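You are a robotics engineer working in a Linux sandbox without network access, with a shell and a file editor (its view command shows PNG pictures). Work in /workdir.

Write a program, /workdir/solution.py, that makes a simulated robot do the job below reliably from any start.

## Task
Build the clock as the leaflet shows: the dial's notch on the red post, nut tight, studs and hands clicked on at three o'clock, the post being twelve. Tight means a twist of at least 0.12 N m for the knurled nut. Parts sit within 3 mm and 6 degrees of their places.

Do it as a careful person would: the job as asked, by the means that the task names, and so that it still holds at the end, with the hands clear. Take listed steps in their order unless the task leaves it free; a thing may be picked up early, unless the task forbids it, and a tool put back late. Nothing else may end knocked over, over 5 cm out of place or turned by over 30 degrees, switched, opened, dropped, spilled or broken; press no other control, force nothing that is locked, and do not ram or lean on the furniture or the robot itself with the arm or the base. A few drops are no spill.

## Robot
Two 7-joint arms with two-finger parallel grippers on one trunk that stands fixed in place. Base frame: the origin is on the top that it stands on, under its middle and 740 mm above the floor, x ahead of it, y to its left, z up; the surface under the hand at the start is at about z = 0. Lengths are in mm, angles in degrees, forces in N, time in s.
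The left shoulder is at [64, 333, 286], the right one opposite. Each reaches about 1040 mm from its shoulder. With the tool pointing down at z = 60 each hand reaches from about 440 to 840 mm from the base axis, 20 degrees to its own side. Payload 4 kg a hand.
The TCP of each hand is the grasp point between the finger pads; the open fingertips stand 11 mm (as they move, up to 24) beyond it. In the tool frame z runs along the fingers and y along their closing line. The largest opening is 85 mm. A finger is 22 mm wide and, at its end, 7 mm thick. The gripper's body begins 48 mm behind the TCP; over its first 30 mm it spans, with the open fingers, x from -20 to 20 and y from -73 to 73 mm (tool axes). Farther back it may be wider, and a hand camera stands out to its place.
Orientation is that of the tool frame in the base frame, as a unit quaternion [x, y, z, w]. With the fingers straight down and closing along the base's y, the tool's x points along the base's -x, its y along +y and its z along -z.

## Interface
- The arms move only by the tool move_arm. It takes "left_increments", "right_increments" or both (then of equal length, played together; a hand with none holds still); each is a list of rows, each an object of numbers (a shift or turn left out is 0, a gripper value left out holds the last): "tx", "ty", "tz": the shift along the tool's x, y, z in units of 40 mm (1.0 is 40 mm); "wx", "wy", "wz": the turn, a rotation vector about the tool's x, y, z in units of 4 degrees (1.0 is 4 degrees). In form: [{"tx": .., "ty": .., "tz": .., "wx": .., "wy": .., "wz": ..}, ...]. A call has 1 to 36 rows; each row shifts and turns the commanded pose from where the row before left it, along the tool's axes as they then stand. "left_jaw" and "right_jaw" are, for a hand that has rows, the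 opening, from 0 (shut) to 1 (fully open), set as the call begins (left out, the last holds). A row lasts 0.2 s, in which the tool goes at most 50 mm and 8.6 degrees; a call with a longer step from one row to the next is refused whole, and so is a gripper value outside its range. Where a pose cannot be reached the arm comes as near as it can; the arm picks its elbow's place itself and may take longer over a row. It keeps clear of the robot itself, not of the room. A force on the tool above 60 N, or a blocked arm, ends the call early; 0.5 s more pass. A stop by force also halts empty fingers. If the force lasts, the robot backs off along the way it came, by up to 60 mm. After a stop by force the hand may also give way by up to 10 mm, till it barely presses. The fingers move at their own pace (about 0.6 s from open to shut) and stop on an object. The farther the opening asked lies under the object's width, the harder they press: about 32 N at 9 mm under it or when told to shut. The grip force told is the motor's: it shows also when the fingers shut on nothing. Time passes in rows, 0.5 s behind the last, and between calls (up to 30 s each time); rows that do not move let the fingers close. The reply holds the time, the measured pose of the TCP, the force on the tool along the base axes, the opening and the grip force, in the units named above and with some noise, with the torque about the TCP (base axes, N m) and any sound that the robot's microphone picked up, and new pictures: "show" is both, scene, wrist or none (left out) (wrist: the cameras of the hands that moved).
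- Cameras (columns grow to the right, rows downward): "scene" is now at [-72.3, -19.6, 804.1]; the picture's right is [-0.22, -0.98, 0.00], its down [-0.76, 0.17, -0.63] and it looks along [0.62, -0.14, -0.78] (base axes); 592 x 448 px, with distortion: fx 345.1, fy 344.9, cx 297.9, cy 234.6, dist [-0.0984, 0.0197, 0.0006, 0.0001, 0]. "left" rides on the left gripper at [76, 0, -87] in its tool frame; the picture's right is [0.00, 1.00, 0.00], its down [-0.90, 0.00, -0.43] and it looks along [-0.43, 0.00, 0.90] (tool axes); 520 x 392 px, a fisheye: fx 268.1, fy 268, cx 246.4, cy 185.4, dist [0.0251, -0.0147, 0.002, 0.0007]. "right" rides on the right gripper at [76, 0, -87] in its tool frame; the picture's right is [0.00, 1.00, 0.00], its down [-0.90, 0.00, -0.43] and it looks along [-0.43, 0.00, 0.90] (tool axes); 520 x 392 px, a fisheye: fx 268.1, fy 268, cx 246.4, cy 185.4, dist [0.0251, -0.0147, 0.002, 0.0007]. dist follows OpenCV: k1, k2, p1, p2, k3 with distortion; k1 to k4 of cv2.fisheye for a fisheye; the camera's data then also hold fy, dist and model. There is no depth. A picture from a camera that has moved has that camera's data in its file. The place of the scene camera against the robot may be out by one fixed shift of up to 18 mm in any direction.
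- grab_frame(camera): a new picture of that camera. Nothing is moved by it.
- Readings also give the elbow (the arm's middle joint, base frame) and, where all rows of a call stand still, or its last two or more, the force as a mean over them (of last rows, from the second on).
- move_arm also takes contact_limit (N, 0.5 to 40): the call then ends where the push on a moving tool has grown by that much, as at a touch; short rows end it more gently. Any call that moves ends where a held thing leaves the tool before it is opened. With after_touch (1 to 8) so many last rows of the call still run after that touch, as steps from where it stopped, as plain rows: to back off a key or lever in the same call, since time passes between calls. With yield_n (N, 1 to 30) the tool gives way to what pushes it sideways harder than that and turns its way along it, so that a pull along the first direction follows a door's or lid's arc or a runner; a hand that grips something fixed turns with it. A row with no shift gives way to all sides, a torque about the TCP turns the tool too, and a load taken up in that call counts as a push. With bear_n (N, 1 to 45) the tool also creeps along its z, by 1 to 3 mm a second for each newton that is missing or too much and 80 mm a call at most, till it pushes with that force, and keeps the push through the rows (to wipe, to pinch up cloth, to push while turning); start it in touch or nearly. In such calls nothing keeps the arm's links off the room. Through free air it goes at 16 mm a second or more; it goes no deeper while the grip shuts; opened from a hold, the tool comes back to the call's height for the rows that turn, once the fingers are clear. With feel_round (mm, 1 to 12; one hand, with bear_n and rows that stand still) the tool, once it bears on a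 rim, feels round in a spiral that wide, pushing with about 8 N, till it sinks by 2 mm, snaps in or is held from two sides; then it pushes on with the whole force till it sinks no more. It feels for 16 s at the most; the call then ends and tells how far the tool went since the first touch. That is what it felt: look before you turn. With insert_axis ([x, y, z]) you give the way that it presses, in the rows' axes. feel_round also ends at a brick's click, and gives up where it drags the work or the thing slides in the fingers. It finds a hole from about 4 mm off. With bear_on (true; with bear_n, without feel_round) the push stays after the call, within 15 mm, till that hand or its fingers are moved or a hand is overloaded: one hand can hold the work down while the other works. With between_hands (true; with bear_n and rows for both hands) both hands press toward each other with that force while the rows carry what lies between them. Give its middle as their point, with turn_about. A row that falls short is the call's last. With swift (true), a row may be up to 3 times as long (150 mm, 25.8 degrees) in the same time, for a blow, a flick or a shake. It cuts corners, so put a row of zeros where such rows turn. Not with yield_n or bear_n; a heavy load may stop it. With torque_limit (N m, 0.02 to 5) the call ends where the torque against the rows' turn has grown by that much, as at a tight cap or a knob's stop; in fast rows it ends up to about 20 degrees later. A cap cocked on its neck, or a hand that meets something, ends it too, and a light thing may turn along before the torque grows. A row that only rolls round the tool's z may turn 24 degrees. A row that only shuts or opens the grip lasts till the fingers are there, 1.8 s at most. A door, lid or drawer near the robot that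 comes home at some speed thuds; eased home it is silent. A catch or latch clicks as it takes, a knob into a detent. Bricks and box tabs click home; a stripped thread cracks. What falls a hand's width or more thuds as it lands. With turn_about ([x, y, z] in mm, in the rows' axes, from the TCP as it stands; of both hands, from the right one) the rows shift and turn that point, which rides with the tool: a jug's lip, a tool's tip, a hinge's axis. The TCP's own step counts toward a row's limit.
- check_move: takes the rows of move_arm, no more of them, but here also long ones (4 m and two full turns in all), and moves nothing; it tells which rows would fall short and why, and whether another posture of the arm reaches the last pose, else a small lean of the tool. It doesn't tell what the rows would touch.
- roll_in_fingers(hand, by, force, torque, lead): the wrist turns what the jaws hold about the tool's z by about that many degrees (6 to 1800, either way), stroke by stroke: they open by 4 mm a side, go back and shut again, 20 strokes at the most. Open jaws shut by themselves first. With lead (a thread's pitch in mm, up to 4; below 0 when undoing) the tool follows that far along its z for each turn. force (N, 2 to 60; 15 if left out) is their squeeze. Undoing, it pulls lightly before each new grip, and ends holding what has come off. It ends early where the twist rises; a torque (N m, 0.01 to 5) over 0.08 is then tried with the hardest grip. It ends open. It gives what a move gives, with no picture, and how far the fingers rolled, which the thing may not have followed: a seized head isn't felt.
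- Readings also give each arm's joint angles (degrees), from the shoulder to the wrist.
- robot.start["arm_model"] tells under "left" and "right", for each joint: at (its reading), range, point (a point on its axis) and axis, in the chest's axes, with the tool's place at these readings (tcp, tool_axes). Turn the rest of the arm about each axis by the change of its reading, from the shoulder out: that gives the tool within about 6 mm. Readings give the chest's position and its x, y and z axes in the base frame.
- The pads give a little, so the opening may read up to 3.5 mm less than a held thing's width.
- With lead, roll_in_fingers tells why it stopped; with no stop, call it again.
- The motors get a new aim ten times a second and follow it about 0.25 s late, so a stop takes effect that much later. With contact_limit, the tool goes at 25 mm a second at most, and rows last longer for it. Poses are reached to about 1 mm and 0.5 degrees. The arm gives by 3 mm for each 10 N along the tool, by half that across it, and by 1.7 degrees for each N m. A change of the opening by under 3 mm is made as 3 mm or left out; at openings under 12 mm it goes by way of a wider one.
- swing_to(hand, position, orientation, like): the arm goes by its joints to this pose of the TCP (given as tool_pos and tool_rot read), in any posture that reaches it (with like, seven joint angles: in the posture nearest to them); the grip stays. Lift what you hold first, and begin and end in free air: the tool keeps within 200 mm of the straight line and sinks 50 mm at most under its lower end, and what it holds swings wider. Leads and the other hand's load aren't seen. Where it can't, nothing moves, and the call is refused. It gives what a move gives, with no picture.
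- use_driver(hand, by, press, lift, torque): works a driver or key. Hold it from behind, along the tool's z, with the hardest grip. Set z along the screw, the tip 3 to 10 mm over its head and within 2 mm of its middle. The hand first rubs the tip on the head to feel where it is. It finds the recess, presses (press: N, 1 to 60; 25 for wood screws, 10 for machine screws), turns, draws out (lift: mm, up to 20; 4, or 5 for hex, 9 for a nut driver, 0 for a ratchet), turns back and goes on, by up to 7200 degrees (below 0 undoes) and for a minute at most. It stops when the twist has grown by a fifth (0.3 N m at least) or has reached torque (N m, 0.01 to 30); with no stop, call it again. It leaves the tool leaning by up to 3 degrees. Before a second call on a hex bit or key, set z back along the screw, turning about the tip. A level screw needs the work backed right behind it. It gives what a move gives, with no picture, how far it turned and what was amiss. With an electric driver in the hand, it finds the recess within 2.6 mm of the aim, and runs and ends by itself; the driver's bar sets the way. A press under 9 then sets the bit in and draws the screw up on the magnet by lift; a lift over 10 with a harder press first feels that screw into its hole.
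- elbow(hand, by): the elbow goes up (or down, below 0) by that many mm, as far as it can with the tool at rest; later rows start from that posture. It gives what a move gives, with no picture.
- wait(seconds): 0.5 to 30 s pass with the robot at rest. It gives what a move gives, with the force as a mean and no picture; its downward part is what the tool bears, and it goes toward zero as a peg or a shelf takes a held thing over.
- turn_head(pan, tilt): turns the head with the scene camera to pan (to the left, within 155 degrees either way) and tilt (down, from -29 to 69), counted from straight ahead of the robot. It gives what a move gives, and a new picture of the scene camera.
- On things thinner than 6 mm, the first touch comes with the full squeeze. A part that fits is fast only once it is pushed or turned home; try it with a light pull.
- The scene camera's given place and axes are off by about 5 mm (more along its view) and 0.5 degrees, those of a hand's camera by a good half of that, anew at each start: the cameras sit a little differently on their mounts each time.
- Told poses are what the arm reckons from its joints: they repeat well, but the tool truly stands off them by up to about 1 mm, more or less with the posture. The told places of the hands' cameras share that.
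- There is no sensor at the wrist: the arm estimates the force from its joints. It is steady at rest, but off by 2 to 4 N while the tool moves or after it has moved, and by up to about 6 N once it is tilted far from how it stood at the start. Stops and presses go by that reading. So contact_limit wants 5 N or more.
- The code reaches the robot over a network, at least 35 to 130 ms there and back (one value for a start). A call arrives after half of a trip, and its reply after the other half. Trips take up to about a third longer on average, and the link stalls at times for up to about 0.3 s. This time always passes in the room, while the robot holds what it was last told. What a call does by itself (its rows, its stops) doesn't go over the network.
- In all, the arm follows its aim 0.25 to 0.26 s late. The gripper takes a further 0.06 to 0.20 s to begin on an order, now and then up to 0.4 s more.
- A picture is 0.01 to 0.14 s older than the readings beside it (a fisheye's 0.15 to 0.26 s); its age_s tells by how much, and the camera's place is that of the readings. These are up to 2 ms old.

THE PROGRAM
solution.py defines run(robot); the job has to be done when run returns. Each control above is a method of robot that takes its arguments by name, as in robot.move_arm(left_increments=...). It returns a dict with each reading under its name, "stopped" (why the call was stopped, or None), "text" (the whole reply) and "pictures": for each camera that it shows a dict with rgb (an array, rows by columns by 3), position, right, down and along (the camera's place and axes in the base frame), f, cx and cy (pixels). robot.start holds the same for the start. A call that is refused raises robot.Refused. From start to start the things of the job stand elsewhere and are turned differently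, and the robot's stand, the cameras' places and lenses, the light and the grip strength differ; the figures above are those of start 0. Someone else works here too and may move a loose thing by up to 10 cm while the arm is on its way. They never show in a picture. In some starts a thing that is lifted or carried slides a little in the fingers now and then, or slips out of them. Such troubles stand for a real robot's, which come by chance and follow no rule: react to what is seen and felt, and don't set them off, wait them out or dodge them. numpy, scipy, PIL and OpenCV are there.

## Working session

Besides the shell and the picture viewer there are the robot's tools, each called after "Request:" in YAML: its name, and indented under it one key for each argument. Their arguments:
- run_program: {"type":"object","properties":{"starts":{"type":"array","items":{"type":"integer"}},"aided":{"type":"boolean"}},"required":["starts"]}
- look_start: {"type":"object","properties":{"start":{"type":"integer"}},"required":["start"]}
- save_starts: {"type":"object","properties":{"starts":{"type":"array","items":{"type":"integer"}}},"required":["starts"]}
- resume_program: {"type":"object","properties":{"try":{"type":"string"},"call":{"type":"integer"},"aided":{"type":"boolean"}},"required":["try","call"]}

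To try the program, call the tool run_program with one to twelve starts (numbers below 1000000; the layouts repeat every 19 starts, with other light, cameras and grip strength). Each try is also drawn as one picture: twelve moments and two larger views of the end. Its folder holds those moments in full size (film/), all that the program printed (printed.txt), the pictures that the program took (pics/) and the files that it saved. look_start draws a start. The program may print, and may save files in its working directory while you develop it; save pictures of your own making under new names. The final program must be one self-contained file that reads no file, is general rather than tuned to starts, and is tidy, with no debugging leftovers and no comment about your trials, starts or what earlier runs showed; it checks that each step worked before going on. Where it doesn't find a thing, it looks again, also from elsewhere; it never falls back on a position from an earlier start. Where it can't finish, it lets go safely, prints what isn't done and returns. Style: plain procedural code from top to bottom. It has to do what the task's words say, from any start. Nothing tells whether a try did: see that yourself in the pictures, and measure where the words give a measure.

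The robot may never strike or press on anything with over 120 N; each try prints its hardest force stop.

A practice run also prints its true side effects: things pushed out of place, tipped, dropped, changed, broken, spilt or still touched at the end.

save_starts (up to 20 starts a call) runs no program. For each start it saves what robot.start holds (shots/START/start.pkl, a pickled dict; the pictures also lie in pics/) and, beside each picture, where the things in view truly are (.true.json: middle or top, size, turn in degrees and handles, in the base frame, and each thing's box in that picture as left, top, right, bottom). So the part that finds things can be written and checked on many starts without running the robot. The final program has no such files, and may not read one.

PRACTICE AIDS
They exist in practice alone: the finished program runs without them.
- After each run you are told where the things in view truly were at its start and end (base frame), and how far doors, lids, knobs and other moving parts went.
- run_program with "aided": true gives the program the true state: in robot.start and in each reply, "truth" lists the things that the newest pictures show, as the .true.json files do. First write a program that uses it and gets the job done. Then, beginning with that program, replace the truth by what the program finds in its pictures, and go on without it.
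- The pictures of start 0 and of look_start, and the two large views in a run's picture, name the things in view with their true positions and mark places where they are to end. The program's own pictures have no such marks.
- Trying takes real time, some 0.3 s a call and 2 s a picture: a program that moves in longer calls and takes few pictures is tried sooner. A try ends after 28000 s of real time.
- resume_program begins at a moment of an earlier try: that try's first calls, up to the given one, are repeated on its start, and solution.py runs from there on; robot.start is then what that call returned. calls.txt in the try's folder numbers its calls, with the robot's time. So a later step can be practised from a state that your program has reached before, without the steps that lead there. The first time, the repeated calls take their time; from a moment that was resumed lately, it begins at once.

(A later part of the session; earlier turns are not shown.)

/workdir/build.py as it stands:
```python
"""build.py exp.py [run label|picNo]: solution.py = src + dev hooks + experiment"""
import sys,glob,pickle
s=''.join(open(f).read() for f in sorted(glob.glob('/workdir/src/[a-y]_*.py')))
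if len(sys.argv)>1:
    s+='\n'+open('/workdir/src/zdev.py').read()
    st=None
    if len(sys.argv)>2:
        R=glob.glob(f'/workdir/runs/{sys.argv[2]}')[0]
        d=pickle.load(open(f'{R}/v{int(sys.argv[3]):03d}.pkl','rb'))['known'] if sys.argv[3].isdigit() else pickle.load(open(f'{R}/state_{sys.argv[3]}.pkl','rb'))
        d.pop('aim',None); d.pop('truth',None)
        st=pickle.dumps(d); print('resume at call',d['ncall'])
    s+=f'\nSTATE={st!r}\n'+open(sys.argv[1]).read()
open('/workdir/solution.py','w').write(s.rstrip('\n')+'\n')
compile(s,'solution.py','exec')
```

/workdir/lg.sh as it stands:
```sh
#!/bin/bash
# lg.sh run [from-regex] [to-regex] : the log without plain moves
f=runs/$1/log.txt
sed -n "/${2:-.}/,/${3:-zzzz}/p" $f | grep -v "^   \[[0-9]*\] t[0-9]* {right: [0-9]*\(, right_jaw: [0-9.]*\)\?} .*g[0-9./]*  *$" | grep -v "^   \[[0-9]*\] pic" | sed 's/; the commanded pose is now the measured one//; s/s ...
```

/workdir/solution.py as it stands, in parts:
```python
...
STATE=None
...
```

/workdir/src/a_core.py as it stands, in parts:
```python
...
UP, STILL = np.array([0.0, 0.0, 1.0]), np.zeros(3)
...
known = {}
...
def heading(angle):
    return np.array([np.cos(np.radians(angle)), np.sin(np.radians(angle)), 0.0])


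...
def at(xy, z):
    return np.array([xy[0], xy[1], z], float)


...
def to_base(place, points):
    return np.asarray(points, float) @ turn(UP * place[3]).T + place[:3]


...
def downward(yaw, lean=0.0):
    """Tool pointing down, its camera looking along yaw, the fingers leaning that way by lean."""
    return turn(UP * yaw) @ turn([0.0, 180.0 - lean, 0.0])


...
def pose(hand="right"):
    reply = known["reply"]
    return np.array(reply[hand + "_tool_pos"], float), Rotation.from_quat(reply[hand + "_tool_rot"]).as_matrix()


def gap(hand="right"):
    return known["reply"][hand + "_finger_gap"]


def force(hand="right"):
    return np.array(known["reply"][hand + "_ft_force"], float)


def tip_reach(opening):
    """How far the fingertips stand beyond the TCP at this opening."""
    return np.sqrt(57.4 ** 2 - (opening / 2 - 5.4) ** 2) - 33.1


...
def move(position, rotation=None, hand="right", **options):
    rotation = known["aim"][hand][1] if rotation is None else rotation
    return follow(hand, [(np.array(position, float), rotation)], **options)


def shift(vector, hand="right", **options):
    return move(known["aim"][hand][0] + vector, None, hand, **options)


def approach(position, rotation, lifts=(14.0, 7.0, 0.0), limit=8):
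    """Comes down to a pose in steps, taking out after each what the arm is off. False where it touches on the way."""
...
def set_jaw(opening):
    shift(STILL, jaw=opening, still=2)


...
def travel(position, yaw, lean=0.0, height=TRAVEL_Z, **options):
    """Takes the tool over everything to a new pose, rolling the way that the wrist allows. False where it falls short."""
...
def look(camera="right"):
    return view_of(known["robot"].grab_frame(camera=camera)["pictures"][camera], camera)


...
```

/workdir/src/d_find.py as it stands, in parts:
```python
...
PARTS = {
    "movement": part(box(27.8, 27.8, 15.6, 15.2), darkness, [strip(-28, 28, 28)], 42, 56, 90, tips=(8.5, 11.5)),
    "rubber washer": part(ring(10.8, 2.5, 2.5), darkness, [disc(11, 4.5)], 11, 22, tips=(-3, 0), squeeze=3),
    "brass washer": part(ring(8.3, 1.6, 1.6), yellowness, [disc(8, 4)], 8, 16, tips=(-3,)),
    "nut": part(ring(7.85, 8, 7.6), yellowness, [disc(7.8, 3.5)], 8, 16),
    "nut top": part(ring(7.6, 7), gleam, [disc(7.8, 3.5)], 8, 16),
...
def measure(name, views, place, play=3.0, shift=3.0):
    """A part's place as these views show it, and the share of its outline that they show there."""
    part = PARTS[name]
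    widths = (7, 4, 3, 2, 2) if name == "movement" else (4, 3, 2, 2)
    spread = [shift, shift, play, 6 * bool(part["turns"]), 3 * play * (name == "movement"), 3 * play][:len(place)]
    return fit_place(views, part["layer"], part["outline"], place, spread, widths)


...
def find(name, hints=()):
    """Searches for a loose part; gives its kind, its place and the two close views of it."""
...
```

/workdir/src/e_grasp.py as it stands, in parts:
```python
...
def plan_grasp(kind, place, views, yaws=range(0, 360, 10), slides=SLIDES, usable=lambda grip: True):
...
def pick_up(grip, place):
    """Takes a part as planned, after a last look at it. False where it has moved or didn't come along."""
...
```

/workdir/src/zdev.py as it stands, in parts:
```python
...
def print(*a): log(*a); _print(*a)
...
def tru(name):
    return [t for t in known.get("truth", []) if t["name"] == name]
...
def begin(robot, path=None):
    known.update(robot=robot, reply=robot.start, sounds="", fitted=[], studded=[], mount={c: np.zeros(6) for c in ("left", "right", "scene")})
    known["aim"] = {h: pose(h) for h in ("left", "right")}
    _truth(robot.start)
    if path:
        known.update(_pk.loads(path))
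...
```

Request:
run_program:
  starts: [55,56,57,58,59,61]
  aided: true

```text
start 55: the program ran to its end; ended at 92 s after 72 calls; force stops 0; side effects: none; picture: runs/027_start55/film.png
truly, at the start (base frame, mm): clock jig middle [604.0, -391.0, 38.0], turned 132.0 degrees; clock movement middle [619.0, -204.0, 30.0], turned -47.0 degrees; rubber washer middle [536.0, -111.0, 17.0], turned 135.0 degrees; poured dial middle [790.0, -523.0, 39.0], turned 100.0 degrees; brass washer middle [501.0, -76.0, 17.0], turned 135.0 degrees; knurled nut middle [526.0, -260.0, 10.0], turned -131.0 degrees; hour stud middle [461.0, -181.0, 13.0], turned 131.0 degrees; hour stud middle [406.0, -152.0, 13.0], turned -146.0 degrees; hour stud middle [462.0, -106.0, 13.0], turned -55.0 degrees; hour stud middle [419.0, -50.0, 13.0], turned 21.0 degrees; hour hand middle [458.0, -249.0, 21.0], turned 135.0 degrees; minute hand middle [412.0, -281.0, 21.0], turned 45.0 degrees; leaflet middle [407.0, -577.0, 133.0], turned 141.0 degrees; clock work board middle [646.0, -349.0, 18.0], turned 135.0 degrees
truly, at the end (base frame, mm): clock jig middle [604.0, -391.0, 38.0], turned 132.0 degrees; clock movement middle [500.0, -254.0, 23.0], turned 102.0 degrees; rubber washer middle [536.0, -111.0, 17.0], turned 135.0 degrees; poured dial middle [790.0, -523.0, 39.0], turned 100.0 degrees; brass washer middle [501.0, -76.0, 17.0], turned 135.0 degrees; knurled nut middle [526.0, -260.0, 10.0], turned -131.0 degrees; hour stud middle [460.0, -190.0, 12.0], turned 176.0 degrees; hour stud middle [406.0, -152.0, 13.0], turned -146.0 degrees; hour stud middle [462.0, -106.0, 13.0], turned -55.0 degrees; hour stud middle [419.0, -50.0, 13.0], turned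 21.0 degrees; hour hand middle [458.0, -249.0, 21.0], turned 134.0 degrees; minute hand middle [412.0, -281.0, 21.0], turned 45.0 degrees; clock work board middle [646.0, -349.0, 18.0], turned 135.0 degrees; leaflet middle [407.0, -577.0, 133.0], turned 141.0 degrees
Stopped: the movement is nowhere in sight []

start 56: the program ran to its end; ended at 112 s after 100 calls; force stops 0; side effects: none; picture: runs/027_start56/film.png
truly, at the start (base frame, mm): clock jig middle [723.0, -323.0, 38.0], turned -51.0 degrees; clock movement middle [395.0, -189.0, 30.0], turned 134.0 degrees; rubber washer middle [557.0, -143.0, 17.0], turned 135.0 degrees; poured dial middle [808.0, -556.0, 39.0], turned 100.0 degrees; brass washer middle [522.0, -108.0, 17.0], turned 135.0 degrees; knurled nut middle [561.0, -230.0, 10.0], turned -77.0 degrees; hour stud middle [520.0, -165.0, 13.0], turned 176.0 degrees; hour stud middle [537.0, -107.0, 13.0], turned -51.0 degrees; hour stud middle [504.0, -142.0, 13.0], turned 63.0 degrees; hour stud middle [400.0, -92.0, 7.0], turned 133.0 degrees; hour hand middle [477.0, -280.0, 21.0], turned 135.0 degrees; minute hand middle [432.0, -312.0, 21.0], turned 45.0 degrees; leaflet middle [493.0, -642.0, 133.0], turned 127.0 degrees; clock work board middle [665.0, -382.0, 18.0], turned 135.0 degrees
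truly, at the end (base frame, mm): clock jig middle [723.0, -323.0, 38.0], turned -51.0 degrees; clock movement middle [568.0, -187.0, 36.0], turned 127.0 degrees; rubber washer middle [557.0, -143.0, 17.0], turned 135.0 degrees; poured dial middle [808.0, -556.0, 39.0], turned 100.0 degrees; brass washer middle [522.0, -108.0, 17.0], turned 135.0 degrees; knurled nut middle [561.0, -231.0, 10.0], turned -77.0 degrees; hour stud middle [520.0, -165.0, 13.0], turned 176.0 degrees; hour stud middle [537.0, -107.0, 13.0], turned -51.0 degrees; hour stud middle [504.0, -142.0, 13.0], turned 63.0 degrees; hour stud middle [400.0, -92.0, 7.0], turned 133.0 degrees; hour hand middle [477.0, -280.0, 21.0], turned 135.0 degrees; minute hand middle [432.0, -312.0, 21.0], turned 45.0 degrees; clock work board middle [665.0, -382.0, 18.0], turned 135.0 degrees; leaflet middle [493.0, -642.0, 133.0], turned 127.0 degrees
Stopped: the movement is nowhere in sight []

start 57: the program ran to its end; ended at 89 s after 68 calls; force stops 0; side effects: none; picture: runs/027_start57/film.png
truly, at the start (base frame, mm): clock jig middle [583.0, -328.0, 38.0], turned 134.0 degrees; clock movement middle [527.0, -117.0, 30.0], turned -41.0 degrees; rubber washer middle [498.0, -69.0, 17.0], turned 134.0 degrees; poured dial middle [744.0, -485.0, 39.0], turned 99.0 degrees; brass washer middle [464.0, -33.0, 17.0], turned 134.0 degrees; knurled nut middle [523.0, -193.0, 10.0], turned 104.0 degrees; hour stud middle [431.0, -137.0, 13.0], turned -152.0 degrees; hour stud middle [543.0, -53.0, 13.0], turned 35.0 degrees; hour stud middle [491.0, -30.0, 13.0], turned 170.0 degrees; hour stud middle [474.0, 3.0, 13.0], turned 62.0 degrees; hour hand middle [417.0, -204.0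, 21.0], turned 134.0 degrees; minute hand middle [371.0, -236.0, 21.0], turned 44.0 degrees; leaflet middle [471.0, -609.0, 133.0], turned 138.0 degrees; clock work board middle [603.0, -309.0, 18.0], turned 134.0 degrees
truly, at the end (base frame, mm): clock jig middle [583.0, -328.0, 38.0], turned 134.0 degrees; clock movement middle [514.0, -72.0, 23.0], turned -36.0 degrees; rubber washer middle [502.0, -64.0, 15.0], turned 134.0 degrees; poured dial middle [744.0, -485.0, 39.0], turned 99.0 degrees; brass washer middle [464.0, -33.0, 17.0], turned 134.0 degrees; knurled nut middle [523.0, -193.0, 10.0], turned 104.0 degrees; hour stud middle [429.0, -146.0, 12.0], turned 163.0 degrees; hour stud middle [543.0, -53.0, 13.0], turned 35.0 degrees; hour stud middle [491.0, -30.0, 13.0], turned 170.0 degrees; hour stud middle [474.0, 3.0, 13.0], turned 62.0 degrees; hour hand middle [417.0, -204.0, 21.0], turned 134.0 degrees; minute hand middle [371.0, -236.0, 21.0], turned 44.0 degrees; clock work board middle [603.0, -309.0, 18.0], turned 134.0 degrees
Stopped: the movement is nowhere in sight []

start 58: the program ran to its end; ended at 186 s after 145 calls; force stops 0; side effects: none; picture: runs/027_start58/film.png
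truly, at the start (base frame, mm): clock jig middle [618.0, -343.0, 38.0], turned 137.0 degrees; clock movement middle [368.0, -83.0, 30.0], turned -152.0 degrees; rubber washer middle [522.0, -108.0, 17.0], turned 135.0 degrees; poured dial middle [773.0, -521.0, 39.0], turned 100.0 degrees; brass washer middle [486.0, -72.0, 17.0], turned 135.0 degrees; knurled nut middle [551.0, -241.0, 10.0], turned -134.0 degrees; hour stud middle [552.0, -92.0, 13.0], turned -133.0 degrees; hour stud middle [498.0, -137.0, 13.0], turned -16.0 degrees; hour stud middle [404.0, -145.0, 13.0], turned 29.0 degrees; hour stud middle [392.0, -8.0, 7.0], turned -125.0 degrees; hour hand middle [442.0, -244.0, 21.0], turned 135.0 degrees; minute hand middle [396.0, -277.0, 21.0], turned 45.0 degrees; leaflet middle [446.0, -555.0, 133.0], turned 135.0 degrees; clock work board middle [629.0, -346.0, 18.0], turned 135.0 degrees
truly, at the end (base frame, mm): clock jig middle [618.0, -343.0, 38.0], turned 137.0 degrees; clock movement middle [622.0, -339.0, 60.0], turned 48.0 degrees; rubber washer middle [489.0, -216.0, 7.0], turned 125.0 degrees; poured dial middle [773.0, -521.0, 39.0], turned 100.0 degrees; brass washer middle [486.0, -72.0, 17.0], turned 135.0 degrees; knurled nut middle [553.0, -244.0, 10.0], turned -134.0 degrees; hour stud middle [552.0, -92.0, 13.0], turned -133.0 degrees; hour stud middle [498.0, -137.0, 13.0], turned -16.0 degrees; hour stud middle [404.0, -145.0, 13.0], turned 29.0 degrees; hour stud middle [392.0, -8.0, 7.0], turned -125.0 degrees; hour hand middle [442.0, -244.0, 21.0], turned 135.0 degrees; minute hand middle [396.0, -277.0, 21.0], turned 45.0 degrees; clock work board middle [629.0, -346.0, 18.0], turned 135.0 degrees; leaflet middle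 [446.0, -555.0, 133.0], turned 135.0 degrees
Stopped: the rubber washer isn't on the shaft ['movement']

start 59: the program ran to its end; ended at 175 s after 140 calls; force stops 0; side effects: none; picture: runs/027_start59/film.png
truly, at the start (base frame, mm): clock jig middle [591.0, -339.0, 38.0], turned 134.0 degrees; clock movement middle [660.0, -218.0, 30.0], turned 134.0 degrees; rubber washer middle [506.0, -80.0, 17.0], turned 134.0 degrees; poured dial middle [752.0, -496.0, 39.0], turned 99.0 degrees; brass washer middle [471.0, -44.0, 17.0], turned 134.0 degrees; knurled nut middle [501.0, -217.0, 10.0], turned -46.0 degrees; hour stud middle [540.0, -121.0, 13.0], turned 57.0 degrees; hour stud middle [446.0, -63.0, 13.0], turned -2.0 degrees; hour stud middle [476.0, -16.0, 13.0], turned 156.0 degrees; hour stud middle [364.0, -87.0, 13.0], turned -26.0 degrees; hour hand middle [425.0, -215.0, 21.0], turned 134.0 degrees; minute hand middle [379.0, -247.0, 21.0], turned 44.0 degrees; leaflet middle [473.0, -615.0, 133.0], turned 141.0 degrees; clock work board middle [611.0, -319.0, 18.0], turned 134.0 degrees
truly, at the end (base frame, mm): clock jig middle [591.0, -339.0, 38.0], turned 134.0 degrees; clock movement middle [595.0, -335.0, 60.0], turned -46.0 degrees; rubber washer middle [453.0, -183.0, 7.0], turned 129.0 degrees; poured dial middle [752.0, -496.0, 39.0], turned 99.0 degrees; brass washer middle [471.0, -44.0, 17.0], turned 134.0 degrees; knurled nut middle [501.0, -217.0, 10.0], turned -46.0 degrees; hour stud middle [540.0, -121.0, 13.0], turned 57.0 degrees; hour stud middle [446.0, -63.0, 13.0], turned -2.0 degrees; hour stud middle [476.0, -16.0, 13.0], turned 156.0 degrees; hour stud middle [364.0, -87.0,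 13.0], turned -26.0 degrees; hour hand middle [425.0, -215.0, 21.0], turned 134.0 degrees; minute hand middle [379.0, -247.0, 21.0], turned 44.0 degrees; clock work board middle [611.0, -319.0, 18.0], turned 134.0 degrees
Stopped: the rubber washer isn't on the shaft ['movement']

start 61: the program ran to its end; ended at 179 s after 142 calls; force stops 0; side effects: none; picture: runs/027_start61/film.png
truly, at the start (base frame, mm): clock jig middle [645.0, -472.0, 38.0], turned 135.0 degrees; clock movement middle [680.0, -309.0, 30.0], turned 43.0 degrees; rubber washer middle [557.0, -214.0, 17.0], turned 135.0 degrees; poured dial middle [808.0, -627.0, 39.0], turned 100.0 degrees; brass washer middle [522.0, -178.0, 17.0], turned 135.0 degrees; knurled nut middle [602.0, -361.0, 10.0], turned -148.0 degrees; hour stud middle [578.0, -266.0, 13.0], turned 80.0 degrees; hour stud middle [539.0, -174.0, 13.0], turned 161.0 degrees; hour stud middle [509.0, -224.0, 13.0], turned -88.0 degrees; hour stud middle [475.0, -177.0, 13.0], turned -171.0 degrees; hour hand middle [477.0, -351.0, 21.0], turned 135.0 degrees; minute hand middle [432.0, -383.0, 21.0], turned 45.0 degrees; leaflet middle [425.0, -639.0, 133.0], turned 140.0 degrees; clock work board middle [665.0, -452.0, 18.0], turned 135.0 degrees
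truly, at the end (base frame, mm): clock jig middle [645.0, -472.0, 38.0], turned 135.0 degrees; clock movement middle [649.0, -468.0, 60.0], turned -135.0 degrees; rubber washer middle [568.0, -282.0, 7.0], turned 139.0 degrees; poured dial middle [808.0, -627.0, 39.0], turned 100.0 degrees; brass washer middle [522.0, -178.0, 17.0], turned 135.0 degrees; knurled nut middle [602.0, -361.0, 10.0], turned -148.0 degrees; hour stud middle [578.0, -266.0, 13.0], turned 80.0 degrees; hour stud middle [539.0, -174.0, 13.0], turned 161.0 degrees; hour stud middle [509.0, -224.0, 13.0], turned -88.0 degrees; hour stud middle [475.0, -177.0, 13.0], turned -171.0 degrees; hour hand middle [477.0, -350.0, 21.0], turned 135.0 degrees; minute hand middle [432.0, -383.0, 21.0], turned 45.0 degrees; clock work board middle [665.0, -452.0, 18.0], turned 135.0 degrees; leaflet middle [425.0, -639.0, 133.0], turned 140.0 degrees
Stopped: the rubber washer isn't on the shaft ['movement']
```

```bash
cd /workdir && grep "DROP" runs/027_*/log.txt; for s in 55 56 57; do grep "^pic" runs/027_start$s/truth.txt | tail -1 | grep -o "clock movement[^;]*"; done; ./lg.sh 027_start61 "DROP rubber" | head -30; sed -n '/DROP rubber/,$p' runs/027_start61/log.txt | sed -n 12,26p | cut -c1-150
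```

```text
runs/027_start55/log.txt:DROP movement 190 (array([  -7., -171.,   23.]), [500.0, -254.0, 23.0], 131)
runs/027_start56/log.txt:DROP movement 185 (array([-29., 203.,  36.]), [568.0, -187.0, 36.0], 13)
runs/027_start57/log.txt:DROP movement 189 (array([-123., -231.,   23.]), [514.0, -72.0, 23.0], 131)
runs/027_start58/log.txt:DROP movement 132 (array([ -31., -150.,   30.]), [532.0, -215.0, 30.0], 0)
runs/027_start58/log.txt:DROP rubber washer 144 (array([  -1., -180.,    7.]), [490.0, -216.0, 7.0], 0)
runs/027_start59/log.txt:DROP movement 192 (array([ -30., -229.,   42.]), [457.0, -150.0, 42.0], 0)
runs/027_start59/log.txt:DROP rubber washer 165 (array([  -4., -207.,    7.]), [453.0, -183.0, 7.0], 0)
runs/027_start61/log.txt:DROP movement 169 (array([ -10., -168.,   36.]), [537.0, -342.0, 36.0], 12)
runs/027_start61/log.txt:DROP rubber washer 162 (array([ -74., -189.,    7.]), [567.0, -281.0, 7.0], 0)
clock movement [500.0, -254.0, 23.0] y102.0 t131
clock movement [568.0, -187.0, 36.0] y127.0 t13
clock movement [514.0, -72.0, 23.0] y-36.0 t131
DROP rubber washer 162 (array([ -74., -189.,    7.]), [567.0, -281.0, 7.0], 0)
  candidates rubber washer [(0.25, [190.0, -52.0, 9.0]), (0.08, [286.0, -105.0, 10.0]), (0.07, [185.0, 119.0, 10.0]), (0.04, [228.0, 120.0, 10.0]), (0.04, [187.0, 67.0, 10.0]), (0.04, [226.0
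  found rubber washer [ 567.26 -280.35    6.27    0.  ] 0.9107142857142857
  grasp {'lean': 0, 'yaw': 220.0, 'offset': [0.0, 0.0, 24.0], 'tips': 0, 'entry': [-0.0, -0.0, 0.0], 'room': 3.2, 'opening': 32} -140.0
  last look [0.18 0.21 0.   0.   0.   0.  ] 0.7142857142857143
   [84] t110 {right: 3, cl: 6} p[566.9, -280.3, 39.0] e[-0.1 -0.  -0.1] F[0.6, -1.2, 1.9] g32.4/0.0  
   [85] t112 {right: 3, cl: 6} p[567.1, -280.1, 32.4] e[-0.2  0.1  0.3] F[0.3, -0.9, 2.8] g32.4/0.0  
   [86] t114 {right: 6, cl: 5} p[567.5, -279.8, 28.6] e[0.2 0.4 1. ] F[0.1, -0.2, 3.9] g32.4/0.0  
   [88] t116 {right: 4} p[567.2, -279.9, 44.8] e[ -0.1   0.3 -12.8] F[0.9, -1.2, -0.5] g19.5/0.0 STOP3: the held thing left the tool 
  candidates rubber washer [(0.23, [191.0, -52.0, 9.0]), (0.08, [285.0, -105.0, 10.0]), (0.05, [227.0, 62.0, 10.0]), (0.04, [192.0, 66.0, 10.0]), (0.04, [184.0, 120.0, 10.0]), (0.04, [213.0,
  found rubber washer [ 567.02 -280.34    5.56    0.  ] 0.9285714285714286
  grasp {'lean': 0, 'yaw': 220.0, 'offset': [0.0, 0.0, 24.0], 'tips': 0, 'entry': [-0.0, -0.0, 0.0], 'room': 3.2, 'opening': 32} -140.0
  last look [0.64 0.18 0.   0.   0.   0.  ] 0.7142857142857143
   [98] t125 {right: 3, cl: 6} p[567.2, -280.6, 38.8] e[-0.6  0.  -0. ] F[-0.5, 1.1, 1.8] g32.4/0.1  
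   [99] t126 {right: 3, cl: 6} p[567.7, -280.8, 31.9] e[-0.1 -0.3 -0. ] F[-0.1, -0.4, 0.8] g32.4/0.2  
   [100] t128 {right: 6, cl: 5} p[568.1, -280.4, 28.8] e[0.3 0.1 1.4] F[0.2, -0.6, 2.5] g32.4/0.3  
  found rubber washer [ 567.67 -280.42    5.19    0.  ] 0.9107142857142857
  grasp {'lean': 0, 'yaw': 220.0, 'offset': [0.0, 0.0, 24.0], 'tips': 0, 'entry': [-0.0, -0.0, 0.0], 'room': 3.2, 'opening': 32} -140.0
  last look [0.26 0.08 0.   0.   0.   0.  ] 0.7142857142857143
   [111] t141 {right: 3, cl: 6} p[567.7, -279.8, 39.1] e[0.4 0.1 0.3] F[1.5, -1.2, 0.8] g31.6/0.2  
   [112] t142 {right: 3, cl: 6} p[567.5, -280.2, 32.3] e[0.1 0.  0.5] F[1.1, -1.2, 0.2] g31.6/0.0  
   [113] t144 {right: 6, cl: 5} p[567.8, -280.2, 29.0] e[0.4 0.  1.7] F[0.6, -0.9, 1.4] g31.6/0.0 STOP6: the force on the tool changed by as much as was asked; the commanded pose now lies on
   [115] t147 {right: 4} p[568.8, -280.6, 46.1] e[  1.   -0.4 -12.9] F[1.8, -1.4, -0.6] g18.7/0.2 STOP3: the held thing left the tool 
  candidates rubber washer [(0.25, [189.0, -53.0, 9.0]), (0.06, [284.0, -105.0, 10.0]), (0.05, [188.0, 65.0, 10.0]), (0.05, [224.0, 62.0, 10.0]), (0.04, [212.0, 65.0, 10.0]), (0.04, [184.0, 
  found rubber washer [ 568.15 -281.47    5.82    0.  ] 0.9285714285714286
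  grasp {'lean': 0, 'yaw': 230.0, 'offset': [0.0, 0.0, 24.0], 'tips': 0, 'entry': [-0.0, -0.0, 0.0], 'room': 4.5, 'opening': 32} -130.00000000000003
  last look [0.35 0.44 0.   0.   0.   0.  ] 0.8571428571428571
   [125] t156 {right: 3, cl: 6} p[568.2, -281.4, 39.1] e[-0.2  0.4  0.1] F[3.1, -0.5, -0.1] g32.0/0.0  
   [126] t158 {right: 3, cl: 6} p[568.7, -281.1, 32.6] e[0.2 0.6 0.6] F[2.4, -0.4, -0.1] g32.0/0.1  
   [127] t159 {right: 6, cl: 5} p[569.0, -280.9, 28.7] e[0.5 0.8 1.2] F[2.7, -1.7, 2.0] g32.0/0.1  
   [82] pic 29 right ['pick_up', 'fetch']
  last look [0.18 0.21 0.   0.   0.   0.  ] 0.7142857142857143
   [83] t109 {right: 1} p[567.8, -280.2, 45.9] e[ 0.5  0.  -0.1] F[0.0, -1.1, 1.7] g32.4/0.1  
   [84] t110 {right: 3, cl: 6} p[566.9, -280.3, 39.0] e[-0.1 -0.  -0.1] F[0.6, -1.2, 1.9] g32.4/0.0  
   [85] t112 {right: 3, cl: 6} p[567.1, -280.1, 32.4] e[-0.2  0.1  0.3] F[0.3, -0.9, 2.8] g32.4/0.0  
   [86] t114 {right: 6, cl: 5} p[567.5, -279.8, 28.6] e[0.2 0.4 1. ] F[0.1, -0.2, 3.9] g32.4/0.0  
   [87] t115 {right: 3, right_jaw: 0.22} p[568.2, -279.6, 31.5] e[0.9 0.6 3.9] F[-1.2, -0.1, 10.6] g17.6/3.3  
   [88] t116 {right: 4} p[567.2, -279.9, 44.8] e[ -0.1   0.3 -12.8] F[0.9, -1.2, -0.5] g19.5/0.0 stopped in row 3 (right hand): the held thing left th
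   [89] t118 {right: 6, right_jaw: 1.0} p[567.2, -279.9, 190.2] e[0.  0.  0.2] F[0.0, -0.4, 0.5] g85.0/0.0  
   [90] pic 30 right ['look_out', 'guesses']
  candidates rubber washer [(0.23, [191.0, -52.0, 9.0]), (0.08, [285.0, -105.0, 10.0]), (0.05, [227.0, 62.0, 10.0]), (0.04, [192.0, 66.0, 10.0]), (0.0
   [91] t120 {right: 6, right_jaw: 1.0} p[505.2, -323.6, 119.9] e[-0.4  0.5 -0.1] F[0.8, -1.7, 1.1] g85.0/0.1  
   [92] pic 31 right ['close_views', 'find']
   [93] t121 {right: 4} p[567.6, -279.8, 120.0] e[0.3 0.  0. ] F[0.2, -1.4, 1.0] g85.0/0.0  
   [94] pic 32 right ['close_views', 'find']
```

```bash
cd /workdir && cat > x1.py <<'EOF'
def W(n):
    look(); t=tru(n); return (np.array(t[0]['centre']),t[0]['tilt']) if t else None
def trial(n,under,press,yaw):
    w=PARTS[n]['width']
    set_jaw(w+10); c,t=W(n)
    travel(at(c,70),yaw,height=70); p,sh=measure(n,[look()],np.r_[at(c,6),0],0.0); c=p[:3]
    set_jaw(w+4.5)
    R=downward(yaw); p=at(c,6+tip_reach(w+4.5))
    approach(p+2*UP,R); shift(-5*UP,step=0.8,contact_limit=5); z=pose()[0][2]
    move(at(known['aim']['right'][0],z-press),step=1,still=2); f=force()[2]; z1=pose()[0][2]
    set_jaw(w-under); out=(gap(),known['reply']['right_grip_force'],round(pose()[0][2]-z,1),force()[2])
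    shift((press+25)*UP,step=3,still=2); got=W(n)
    print(n,'under',under,'press',press,'touch',round(z-p[2],1),round(z1-z,1),f,out,'gap',gap(),known['reply']['right_grip_force'],'GOT' if got[0][2]>15 else 'no',got)
    if got[0][2]>15:
        move(at(p,z+1.5),step=4); set_jaw(w+10); shift(35*UP,step=8)
def run(robot):
    begin(robot,STATE)
    n=NAME
    yaw=known['board'][3]+90
    if n=='brass washer':
        kind,place,views=find("brass washer",[to_base(known['board'],[295,-92,16])])
        grip=plan_grasp(kind,place,views); print(pick_up(grip,place))
        travel(to_base(known['board'],[150,-70,45]),yaw); set_jaw(26); shift(30*UP)
    for under,press in TRIALS: trial(n,under,press,yaw)
EOF
cp x1.py x4.py; cat >> x1.py <<'EOF'
NAME='brass washer'; TRIALS=[(0.3,0),(0.6,0),(1.0,0),(0.3,1),(0.6,1),(1.0,1),(0.6,-0.6),(1.0,-0.6),(1.6,-0.6),(0.6,3)]
EOF
cat >> x4.py <<'EOF'
NAME='rubber washer'; TRIALS=[(0.5,0),(1,0),(2.0,0),(0.5,1),(1,1),(2.0,1),(1,-0.8),(2.0,-0.8),(3,-0.8),(1,3)]
EOF
python build.py x1.py 025_start47 dial; grep -B1 "DROP rubber" runs/027_start61/log.txt | cut -c1-60
```

```text
resume at call 119
   [74] pic 25 right ['bring_over', 'fetch']
DROP rubber washer 162 (array([ -74., -189.,    7.]), [567.0
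```

Request:
resume_program:
  try: "025_start47"
  call: 119
  aided: true

```text
start 47: the program ran to its end; ended at 376 s after 144 calls; force stops 0; side effects: none; picture: runs/028_start47/film.png
truly, at the start (base frame, mm): clock jig middle [680.0, -437.0, 38.0], turned 135.0 degrees; clock movement middle [705.0, -234.0, 30.0], turned -15.0 degrees; rubber washer middle [592.0, -178.0, 17.0], turned 135.0 degrees; poured dial middle [843.0, -592.0, 39.0], turned 100.0 degrees; brass washer middle [557.0, -143.0, 17.0], turned 135.0 degrees; knurled nut middle [622.0, -337.0, 10.0], turned -9.0 degrees; hour stud middle [557.0, -280.0, 13.0], turned -157.0 degrees; hour stud middle [518.0, -266.0, 13.0], turned -77.0 degrees; hour stud middle [535.0, -186.0, 13.0], turned 73.0 degrees; hour stud middle [467.0, -95.0, 7.0], turned 85.0 degrees; hour hand middle [513.0, -315.0, 21.0], turned 135.0 degrees; minute hand middle [467.0, -347.0, 21.0], turned 45.0 degrees; leaflet middle [496.0, -629.0, 133.0], turned 133.0 degrees
truly, at the end (base frame, mm): clock jig middle [680.0, -437.0, 38.0], turned 135.0 degrees; clock movement middle [684.0, -433.0, 60.0], turned 135.0 degrees; poured dial middle [684.0, -432.0, 58.0], turned 136.0 degrees; brass washer middle [644.0, -264.0, 7.0], turned -143.0 degrees; knurled nut middle [622.0, -337.0, 10.0], turned -9.0 degrees; hour stud middle [535.0, -186.0, 13.0], turned 73.0 degrees; hour stud middle [467.0, -95.0, 7.0], turned 85.0 degrees; hour hand middle [512.0, -315.0, 21.0], turned 135.0 degrees; minute hand middle [467.0, -347.0, 21.0], turned 45.0 degrees; clock work board middle [700.0, -417.0, 18.0], turned 135.0 degrees; leaflet middle [496.0, -629.0, 133.0], turned 133.0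 degrees
True
brass washer under 0.3 press 0 touch -0.2 0.0 -0.6 (15.7, 0.0, np.float64(0.3), np.float64(0.0)) gap 15.7 0.1 no (array([ 645., -262.,    7.]), 0)
brass washer under 0.6 press 0 touch -0.3 0.0 1.7 (13.6, 0.1, np.float64(1.4), np.float64(3.2)) gap 13.6 0.0 no (array([ 645., -262.,    7.]), 0)
brass washer under 1.0 press 0 touch -0.3 0.0 0.4 (14.3, 0.1, np.float64(1.1), np.float64(1.8)) gap 14.3 0.1 no (array([ 645., -263.,    7.]), 0)
brass washer under 0.3 press 1 touch -0.2 0.1 0.3 (15.7, 0.4, np.float64(0.2), np.float64(0.9)) gap 15.7 0.0 no (array([ 646., -263.,    7.]), 0)
brass washer under 0.6 press 1 touch -0.2 0.0 2.0 (13.6, 0.0, np.float64(1.4), np.float64(2.9)) gap 16.4 0.1 no (array([ 645., -263.,    7.]), 0)
brass washer under 1.0 press 1 touch -0.2 0.0 2.4 (15.7, 0.2, np.float64(0.2), np.float64(3.4)) gap 15.7 0.0 no (array([ 644., -263.,    7.]), 0)
brass washer under 0.6 press -0.6 touch -0.2 0.0 -0.5 (15.7, 0.0, np.float64(0.5), np.float64(0.4)) gap 15.7 0.0 no (array([ 644., -263.,    7.]), 0)
brass washer under 1.0 press -0.6 touch -0.2 0.7 -1.0 (14.7, 0.1, np.float64(0.8), np.float64(-0.7)) gap 14.3 0.1 no (array([ 645., -264.,    7.]), 0)
brass washer under 1.6 press -0.6 touch -0.4 0.0 0.3 (14.7, 0.0, np.float64(1.5), np.float64(1.6)) gap 14.3 0.1 no (array([ 644., -263.,    7.]), 0)
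brass washer under 0.6 press 3 touch -0.2 0.0 5.9 (14.0, 0.7, np.float64(1.1), np.float64(7.1)) gap 13.6 0.0 no (array([ 644., -264.,    7.]), 0)
```

```bash
cd /workdir && python build.py x4.py 027_start61 25
```

```text
resume at call 74
```

Request:
resume_program:
  try: "027_start61"
  call: 74
  aided: true

```text
start 61: the program ran to its end; ended at 262 s after 130 calls; force stops 0; side effects: none; picture: runs/029_start61/film.png
truly, at the start (base frame, mm): clock jig middle [645.0, -472.0, 38.0], turned 135.0 degrees; clock movement middle [680.0, -309.0, 30.0], turned 43.0 degrees; rubber washer middle [557.0, -214.0, 17.0], turned 135.0 degrees; poured dial middle [808.0, -627.0, 39.0], turned 100.0 degrees; brass washer middle [522.0, -178.0, 17.0], turned 135.0 degrees; knurled nut middle [602.0, -361.0, 10.0], turned -148.0 degrees; hour stud middle [578.0, -266.0, 13.0], turned 80.0 degrees; hour stud middle [539.0, -174.0, 13.0], turned 161.0 degrees; hour stud middle [509.0, -224.0, 13.0], turned -88.0 degrees; hour stud middle [475.0, -177.0, 13.0], turned -171.0 degrees; hour hand middle [477.0, -351.0, 21.0], turned 135.0 degrees; minute hand middle [432.0, -383.0, 21.0], turned 45.0 degrees; leaflet middle [425.0, -639.0, 133.0], turned 140.0 degrees; clock work board middle [665.0, -452.0, 18.0], turned 135.0 degrees
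truly, at the end (base frame, mm): clock jig middle [645.0, -472.0, 38.0], turned 135.0 degrees; clock movement middle [649.0, -468.0, 60.0], turned -135.0 degrees; rubber washer middle [568.0, -282.0, 7.0], turned 136.0 degrees; poured dial middle [808.0, -627.0, 39.0], turned 100.0 degrees; brass washer middle [522.0, -178.0, 17.0], turned 135.0 degrees; knurled nut middle [602.0, -361.0, 10.0], turned -148.0 degrees; hour stud middle [578.0, -266.0, 13.0], turned 80.0 degrees; hour stud middle [539.0, -174.0, 13.0], turned 161.0 degrees; hour stud middle [509.0, -224.0, 13.0], turned -88.0 degrees; hour stud middle [475.0, -177.0, 13.0], turned -171.0 degrees; hour hand middle [477.0, -350.0, 21.0], turned 135.0 degrees; minute hand middle [432.0, -383.0, 21.0], turned 45.0 degrees; clock work board middle [665.0, -452.0, 18.0], turned 135.0 degrees; leaflet middle [425.0, -639.0, 133.0], turned 140.0 degrees
rubber washer under 0.5 press 0 touch -0.6 0.1 1.0 (21.1, 0.0, np.float64(0.8), np.float64(2.7)) gap 21.1 0.0 no (array([ 567., -281.,    7.]), 0)
rubber washer under 1 press 0 touch -0.6 0.0 0.7 (21.1, 0.0, np.float64(0.6), np.float64(2.2)) gap 21.1 0.1 no (array([ 567., -281.,    7.]), 0)
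rubber washer under 2.0 press 0 touch -0.4 0.1 2.8 (18.7, 0.6, np.float64(2.0), np.float64(5.8)) gap 18.3 0.1 no (array([ 568., -282.,    7.]), 0)
rubber washer under 0.5 press 1 touch -0.8 0.0 4.5 (21.4, 0.2, np.float64(0.5), np.float64(5.3)) gap 21.4 0.1 no (array([ 568., -282.,    7.]), 0)
rubber washer under 1 press 1 touch -0.6 0.0 4.2 (19.5, 0.7, np.float64(1.6), np.float64(7.3)) gap 19.5 0.0 no (array([ 568., -281.,    7.]), 0)
rubber washer under 2.0 press 1 touch -0.6 0.0 5.8 (19.9, 0.5, np.float64(1.7), np.float64(7.5)) gap 19.5 0.1 no (array([ 568., -282.,    7.]), 0)
rubber washer under 1 press -0.8 touch -0.7 1.1 1.2 (20.7, 0.0, np.float64(1.6), np.float64(2.9)) gap 20.7 0.1 no (array([ 567., -282.,    7.]), 0)
rubber washer under 2.0 press -0.8 touch -0.7 1.2 1.5 (19.9, 0.2, np.float64(1.8), np.float64(3.3)) gap 19.5 0.1 no (array([ 567., -282.,    7.]), 0)
rubber washer under 3 press -0.8 touch -0.6 0.9 1.2 (18.7, 0.4, np.float64(2.1), np.float64(4.0)) gap 18.7 0.1 no (array([ 567., -282.,    7.]), 0)
rubber washer under 1 press 3 touch -0.6 -0.1 7.7 (19.5, 2.1, np.float64(1.9), np.float64(10.2)) gap 21.8 0.0 no (array([ 568., -282.,    7.]), 0)
```

```bash
cd /workdir && cat > x1.py <<'EOF'
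def W(n):
    look(); t=tru(n); return (np.array(t[0]['centre']),t[0]['tilt']) if t else None
def trial(n,lean,d,under,press,yaw):
    w=PARTS[n]['width']
    travel(at(known['c'],70),yaw,height=70,jaw=w+10); c,t=W(n); known['c']=c
    p,sh=measure(n,[look()],np.r_[at(c,6),0],0.0); c=p[:3]
    R=downward(yaw,lean); p=at(c,6)-d*heading(yaw)-R@[-11,0,tip_reach(w+6)]
    travel(p+30*UP,yaw,lean,height=70,jaw=w+6)
    approach(p+3*UP,R); shift(-7*UP,step=0.8,contact_limit=5); z=pose()[0][2]
    move(at(known['aim']['right'][0],z-press),step=1,still=2); f=force()[2]
    set_jaw(w-under); out=(gap(),known['reply']['right_grip_force'],round(float(pose()[0][2]-z),1),float(force()[2]))
    shift((press+25)*UP,step=3,still=2); got=W(n)
    print(n,'lean',lean,'d',d,'under',under,'press',press,'touch',round(z-p[2],1),f,out,'gap',gap(),known['reply']['right_grip_force'],'GOT' if got and got[0][2]>15 else 'no',got)
    if got and got[0][2]>15:
        move(at(p,z+1.5),step=4); set_jaw(w+10); shift(35*UP,step=8)
def run(robot):
    begin(robot,STATE)
    n=NAME
    yaw=known['board'][3]+YAW
    if n=='brass washer':
        kind,place,views=find("brass washer",[to_base(known['board'],[295,-92,16])])
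        grip=plan_grasp(kind,place,views); print(pick_up(grip,place))
        travel(to_base(known['board'],[150,-70,45]),yaw); set_jaw(26); shift(30*UP)
    known['c']=W(n)[0]
    for t in TRIALS: trial(n,*t,yaw)
EOF
cp x1.py x4.py; cat >> x1.py <<'EOF'
YAW=0;NAME='brass washer'; TRIALS=[(-66,2,1,1),(-66,4,1,1),(-66,0,1,1),(-66,3,4,2),(-45,1,1,1),(-45,-1,1,1)]
EOF
cat >> x4.py <<'EOF'
YAW=0;NAME='rubber washer'; TRIALS=[(-66,2,2,1),(-66,4,2,1),(-66,0,2,1),(-66,3,4,2),(-45,1,2,1),(-45,-1,2,1),(0,-11,8,12)]
EOF
python build.py x4.py 027_start61 25
```

```text
resume at call 74
```

Request:
resume_program:
  try: "027_start61"
  call: 74
  aided: true

```text
start 61: the program ran to its end; ended at 223 s after 88 calls; force stops 0; side effects: none; picture: runs/030_start61/film.png
truly, at the start (base frame, mm): clock jig middle [645.0, -472.0, 38.0], turned 135.0 degrees; clock movement middle [680.0, -309.0, 30.0], turned 43.0 degrees; rubber washer middle [557.0, -214.0, 17.0], turned 135.0 degrees; poured dial middle [808.0, -627.0, 39.0], turned 100.0 degrees; brass washer middle [522.0, -178.0, 17.0], turned 135.0 degrees; knurled nut middle [602.0, -361.0, 10.0], turned -148.0 degrees; hour stud middle [578.0, -266.0, 13.0], turned 80.0 degrees; hour stud middle [539.0, -174.0, 13.0], turned 161.0 degrees; hour stud middle [509.0, -224.0, 13.0], turned -88.0 degrees; hour stud middle [475.0, -177.0, 13.0], turned -171.0 degrees; hour hand middle [477.0, -351.0, 21.0], turned 135.0 degrees; minute hand middle [432.0, -383.0, 21.0], turned 45.0 degrees; leaflet middle [425.0, -639.0, 133.0], turned 140.0 degrees; clock work board middle [665.0, -452.0, 18.0], turned 135.0 degrees
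truly, at the end (base frame, mm): clock jig middle [645.0, -472.0, 38.0], turned 135.0 degrees; clock movement middle [649.0, -468.0, 60.0], turned -135.0 degrees; rubber washer middle [572.0, -282.0, 7.0], turned 134.0 degrees; poured dial middle [808.0, -627.0, 39.0], turned 100.0 degrees; knurled nut middle [602.0, -361.0, 10.0], turned -148.0 degrees; hour stud middle [597.0, -259.0, 12.0], turned -136.0 degrees; hour stud middle [509.0, -224.0, 13.0], turned -88.0 degrees; hour stud middle [475.0, -177.0, 13.0], turned -171.0 degrees; hour hand middle [477.0, -350.0, 21.0], turned 135.0 degrees; minute hand middle [432.0, -382.0, 21.0], turned 45.0 degrees; clock work board middle [665.0, -452.0, 18.0], turned 135.0 degrees; leaflet middle [425.0, -639.0, 133.0], turned 140.0 degrees
rubber washer lean -66 d 2 under 2 press 1 touch 9.9 3.1 (20.3, 0.2, 0.0, 4.8) gap 20.3 0.0 no (array([ 567., -280.,    7.]), 0)
rubber washer lean -66 d 4 under 2 press 1 touch 2.9 2.7 (20.3, 0.1, -0.7, 1.5) gap 20.3 0.1 no (array([ 567., -280.,    7.]), 0)
rubber washer lean -66 d 0 under 2 press 1 touch 4.6 1.8 (20.3, 0.0, -0.6, 1.5) gap 20.3 0.0 no (array([ 567., -280.,    7.]), 0)
rubber washer lean -66 d 3 under 4 press 2 touch 3.0 3.7 (18.3, 0.0, -0.5, 1.6) gap 18.3 0.1 no (array([ 567., -280.,    7.]), 0)
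rubber washer lean -45 d 1 under 2 press 1 touch -0.1 1.7 (20.7, 1.7, 0.2, 2.4) gap 20.7 1.1 GOT (array([ 567., -281.,   32.]), 0)
rubber washer lean -45 d -1 under 2 press 1 touch -0.3 3.9 (19.9, 0.0, 0.2, 5.7) gap 20.3 0.0 no (array([ 570., -283.,    7.]), 0)
rubber washer lean 0 d -11 under 8 press 12 touch -0.6 21.4 (14.0, 0.1, 2.5, 3.8) gap 14.0 0.1 no (array([ 572., -282.,    7.]), 0)
```

```bash
cd /workdir && sed -i 's/\[150,-70,45\]/[120,-130,42]/; s/TRIALS=.*/TRIALS=[(-45,1,1,1),(-45,2,1,1),(-55,1.5,1,1),(-55,3,1,1),(-64,2,1,1),(-64,3.5,1,1),(-64,3,4,2),(-55,2,5,2)]/' x1.py && python build.py x1.py 025_start47 dial
```

```text
resume at call 119
```

Request:
resume_program:
  try: "025_start47"
  call: 119
  aided: true

```text
start 47: the program ran to its end; ended at 350 s after 111 calls; force stops 0; side effects: none; picture: runs/031_start47/film.png
truly, at the start (base frame, mm): clock jig middle [680.0, -437.0, 38.0], turned 135.0 degrees; clock movement middle [705.0, -234.0, 30.0], turned -15.0 degrees; rubber washer middle [592.0, -178.0, 17.0], turned 135.0 degrees; poured dial middle [843.0, -592.0, 39.0], turned 100.0 degrees; brass washer middle [557.0, -143.0, 17.0], turned 135.0 degrees; knurled nut middle [622.0, -337.0, 10.0], turned -9.0 degrees; hour stud middle [557.0, -280.0, 13.0], turned -157.0 degrees; hour stud middle [518.0, -266.0, 13.0], turned -77.0 degrees; hour stud middle [535.0, -186.0, 13.0], turned 73.0 degrees; hour stud middle [467.0, -95.0, 7.0], turned 85.0 degrees; hour hand middle [513.0, -315.0, 21.0], turned 135.0 degrees; minute hand middle [467.0, -347.0, 21.0], turned 45.0 degrees; leaflet middle [496.0, -629.0, 133.0], turned 133.0 degrees
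truly, at the end (base frame, mm): clock jig middle [680.0, -437.0, 38.0], turned 135.0 degrees; clock movement middle [684.0, -433.0, 60.0], turned 135.0 degrees; poured dial middle [684.0, -432.0, 58.0], turned 136.0 degrees; brass washer middle [666.0, -219.0, 7.0], turned -45.0 degrees; knurled nut middle [622.0, -337.0, 10.0], turned -9.0 degrees; hour stud middle [557.0, -280.0, 13.0], turned -157.0 degrees; hour stud middle [518.0, -266.0, 13.0], turned -77.0 degrees; hour hand middle [512.0, -315.0, 21.0], turned 135.0 degrees; minute hand middle [467.0, -347.0, 21.0], turned 45.0 degrees; clock work board middle [700.0, -417.0, 18.0], turned 135.0 degrees; leaflet middle [496.0, -629.0, 133.0], turned 133.0 degrees
True
brass washer lean -45 d 1 under 1 press 1 touch -0.2 3.6 (14.7, 0.3, 0.0, 3.5) gap 14.7 0.0 no (array([ 706., -238.,    7.]), 0)
brass washer lean -45 d 2 under 1 press 1 touch -0.3 2.9 (15.0, 1.1, 0.1, 4.3) gap 14.7 0.0 no (array([ 705., -238.,    7.]), 0)
brass washer lean -55 d 1.5 under 1 press 1 touch -0.3 3.5 (14.7, 0.0, -0.2, 3.5) gap 14.7 0.1 no (array([ 672., -223.,    7.]), 0)
brass washer lean -55 d 3 under 1 press 1 touch -0.2 3.2 (15.0, 0.6, 0.0, 3.5) gap 14.7 0.0 no (array([ 672., -222.,    7.]), 0)
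brass washer lean -64 d 2 under 1 press 1 touch -0.2 2.9 (16.1, 2.3, 0.0, 2.6) gap 14.7 0.0 no (array([ 671., -222.,    7.]), 0)
brass washer lean -64 d 3.5 under 1 press 1 touch -0.0 3.5 (15.7, 0.0, 0.0, 0.4) gap 15.7 0.1 no (array([ 670., -221.,    7.]), 0)
brass washer lean -64 d 3 under 4 press 2 touch -0.4 4.3 (11.9, 0.2, 0.8, 3.9) gap 11.9 0.1 no (array([ 667., -219.,    7.]), 0)
brass washer lean -55 d 2 under 5 press 2 touch -0.3 5.5 (7.3, 0.7, 1.3, 6.4) gap 11.2 0.1 no (array([ 666., -219.,    7.]), 0)
```

```bash
cd /workdir && sed -i 's/TRIALS=.*/TRIALS=[(l,d,u,1) for l in (-70,-62) for d,u in ((1.5,1.2),(2.2,1.2),(3,1.2),(1.5,2),(2.2,2),(3,2),(4,1.5))]/' x1.py && python build.py x1.py 025_start47 dial
```

```text
resume at call 119
```

Request:
resume_program:
  try: "025_start47"
  call: 119
  aided: true

```text
start 47: the program ran to its end; ended at 485 s after 201 calls; force stops 0; side effects: none; picture: runs/032_start47/film.png
truly, at the start (base frame, mm): clock jig middle [680.0, -437.0, 38.0], turned 135.0 degrees; clock movement middle [705.0, -234.0, 30.0], turned -15.0 degrees; rubber washer middle [592.0, -178.0, 17.0], turned 135.0 degrees; poured dial middle [843.0, -592.0, 39.0], turned 100.0 degrees; brass washer middle [557.0, -143.0, 17.0], turned 135.0 degrees; knurled nut middle [622.0, -337.0, 10.0], turned -9.0 degrees; hour stud middle [557.0, -280.0, 13.0], turned -157.0 degrees; hour stud middle [518.0, -266.0, 13.0], turned -77.0 degrees; hour stud middle [535.0, -186.0, 13.0], turned 73.0 degrees; hour stud middle [467.0, -95.0, 7.0], turned 85.0 degrees; hour hand middle [513.0, -315.0, 21.0], turned 135.0 degrees; minute hand middle [467.0, -347.0, 21.0], turned 45.0 degrees; leaflet middle [496.0, -629.0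, 133.0], turned 133.0 degrees
truly, at the end (base frame, mm): clock jig middle [680.0, -437.0, 38.0], turned 135.0 degrees; clock movement middle [684.0, -433.0, 60.0], turned 135.0 degrees; poured dial middle [684.0, -432.0, 58.0], turned 136.0 degrees; brass washer middle [708.0, -242.0, 7.0], turned 116.0 degrees; knurled nut middle [622.0, -337.0, 10.0], turned -9.0 degrees; hour stud middle [518.0, -266.0, 13.0], turned -77.0 degrees; hour hand middle [512.0, -315.0, 21.0], turned 135.0 degrees; minute hand middle [467.0, -347.0, 21.0], turned 45.0 degrees; clock work board middle [700.0, -417.0, 18.0], turned 135.0 degrees; leaflet middle [496.0, -629.0, 133.0], turned 133.0 degrees
True
brass washer lean -70 d 1.5 under 1.2 press 1 touch 1.2 1.7 (14.7, 0.1, 0.4, 1.9) gap 14.7 0.0 no (array([ 708., -239.,    7.]), 0)
brass washer lean -70 d 2.2 under 1.2 press 1 touch 1.2 4.1 (14.7, 0.0, 0.1, 2.8) gap 14.7 0.0 no (array([ 708., -239.,    7.]), 0)
brass washer lean -70 d 3 under 1.2 press 1 touch 1.5 3.7 (14.7, 0.1, 0.1, 4.0) gap 14.7 0.0 no (array([ 708., -239.,    7.]), 0)
brass washer lean -70 d 1.5 under 2 press 1 touch 1.3 3.1 (13.6, 0.1, 0.3, 3.4) gap 13.6 0.0 no (array([ 708., -239.,    7.]), 0)
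brass washer lean -70 d 2.2 under 2 press 1 touch 1.7 1.4 (13.6, 0.1, 0.5, 1.4) gap 13.6 0.0 no (array([ 708., -239.,    7.]), 0)
brass washer lean -70 d 3 under 2 press 1 touch 1.7 3.3 (13.6, 0.1, 0.6, 3.2) gap 13.6 0.0 no (array([ 708., -239.,    7.]), 0)
brass washer lean -70 d 4 under 1.5 press 1 touch 1.7 2.2 (14.7, 0.0, 0.4, 2.4) gap 14.7 0.1 no (array([ 708., -239.,    7.]), 0)
brass washer lean -62 d 1.5 under 1.2 press 1 touch -0.2 3.1 (15.0, 1.2, 0.0, 2.1) gap 15.0 1.7 GOT (array([ 707., -239.,   32.]), 1)
brass washer lean -62 d 2.2 under 1.2 press 1 touch -0.3 1.8 (15.0, 9.2, 0.0, 2.3) gap 15.0 8.9 GOT (array([ 707., -239.,   31.]), 0)
brass washer lean -62 d 3 under 1.2 press 1 touch -0.2 3.0 (15.0, 0.1, 0.1, 3.2) gap 15.0 0.1 no (array([ 706., -240.,    7.]), 0)
brass washer lean -62 d 1.5 under 2 press 1 touch -0.2 3.5 (14.7, 11.3, 0.0, 3.5) gap 14.7 10.9 GOT (array([ 707., -240.,   32.]), 0)
brass washer lean -62 d 2.2 under 2 press 1 touch -0.4 2.3 (14.7, 2.8, 0.1, 2.7) gap 14.7 2.6 GOT (array([ 707., -241.,   32.]), 0)
brass washer lean -62 d 3 under 2 press 1 touch -0.3 2.0 (14.7, 2.9, -0.1, 2.7) gap 14.7 2.5 GOT (array([ 707., -242.,   33.]), 0)
brass washer lean -62 d 4 under 1.5 press 1 touch -0.6 4.5 (14.7, 0.4, 0.1, 4.0) gap 14.7 0.8 GOT (array([ 708., -242.,   32.]), 0)
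```

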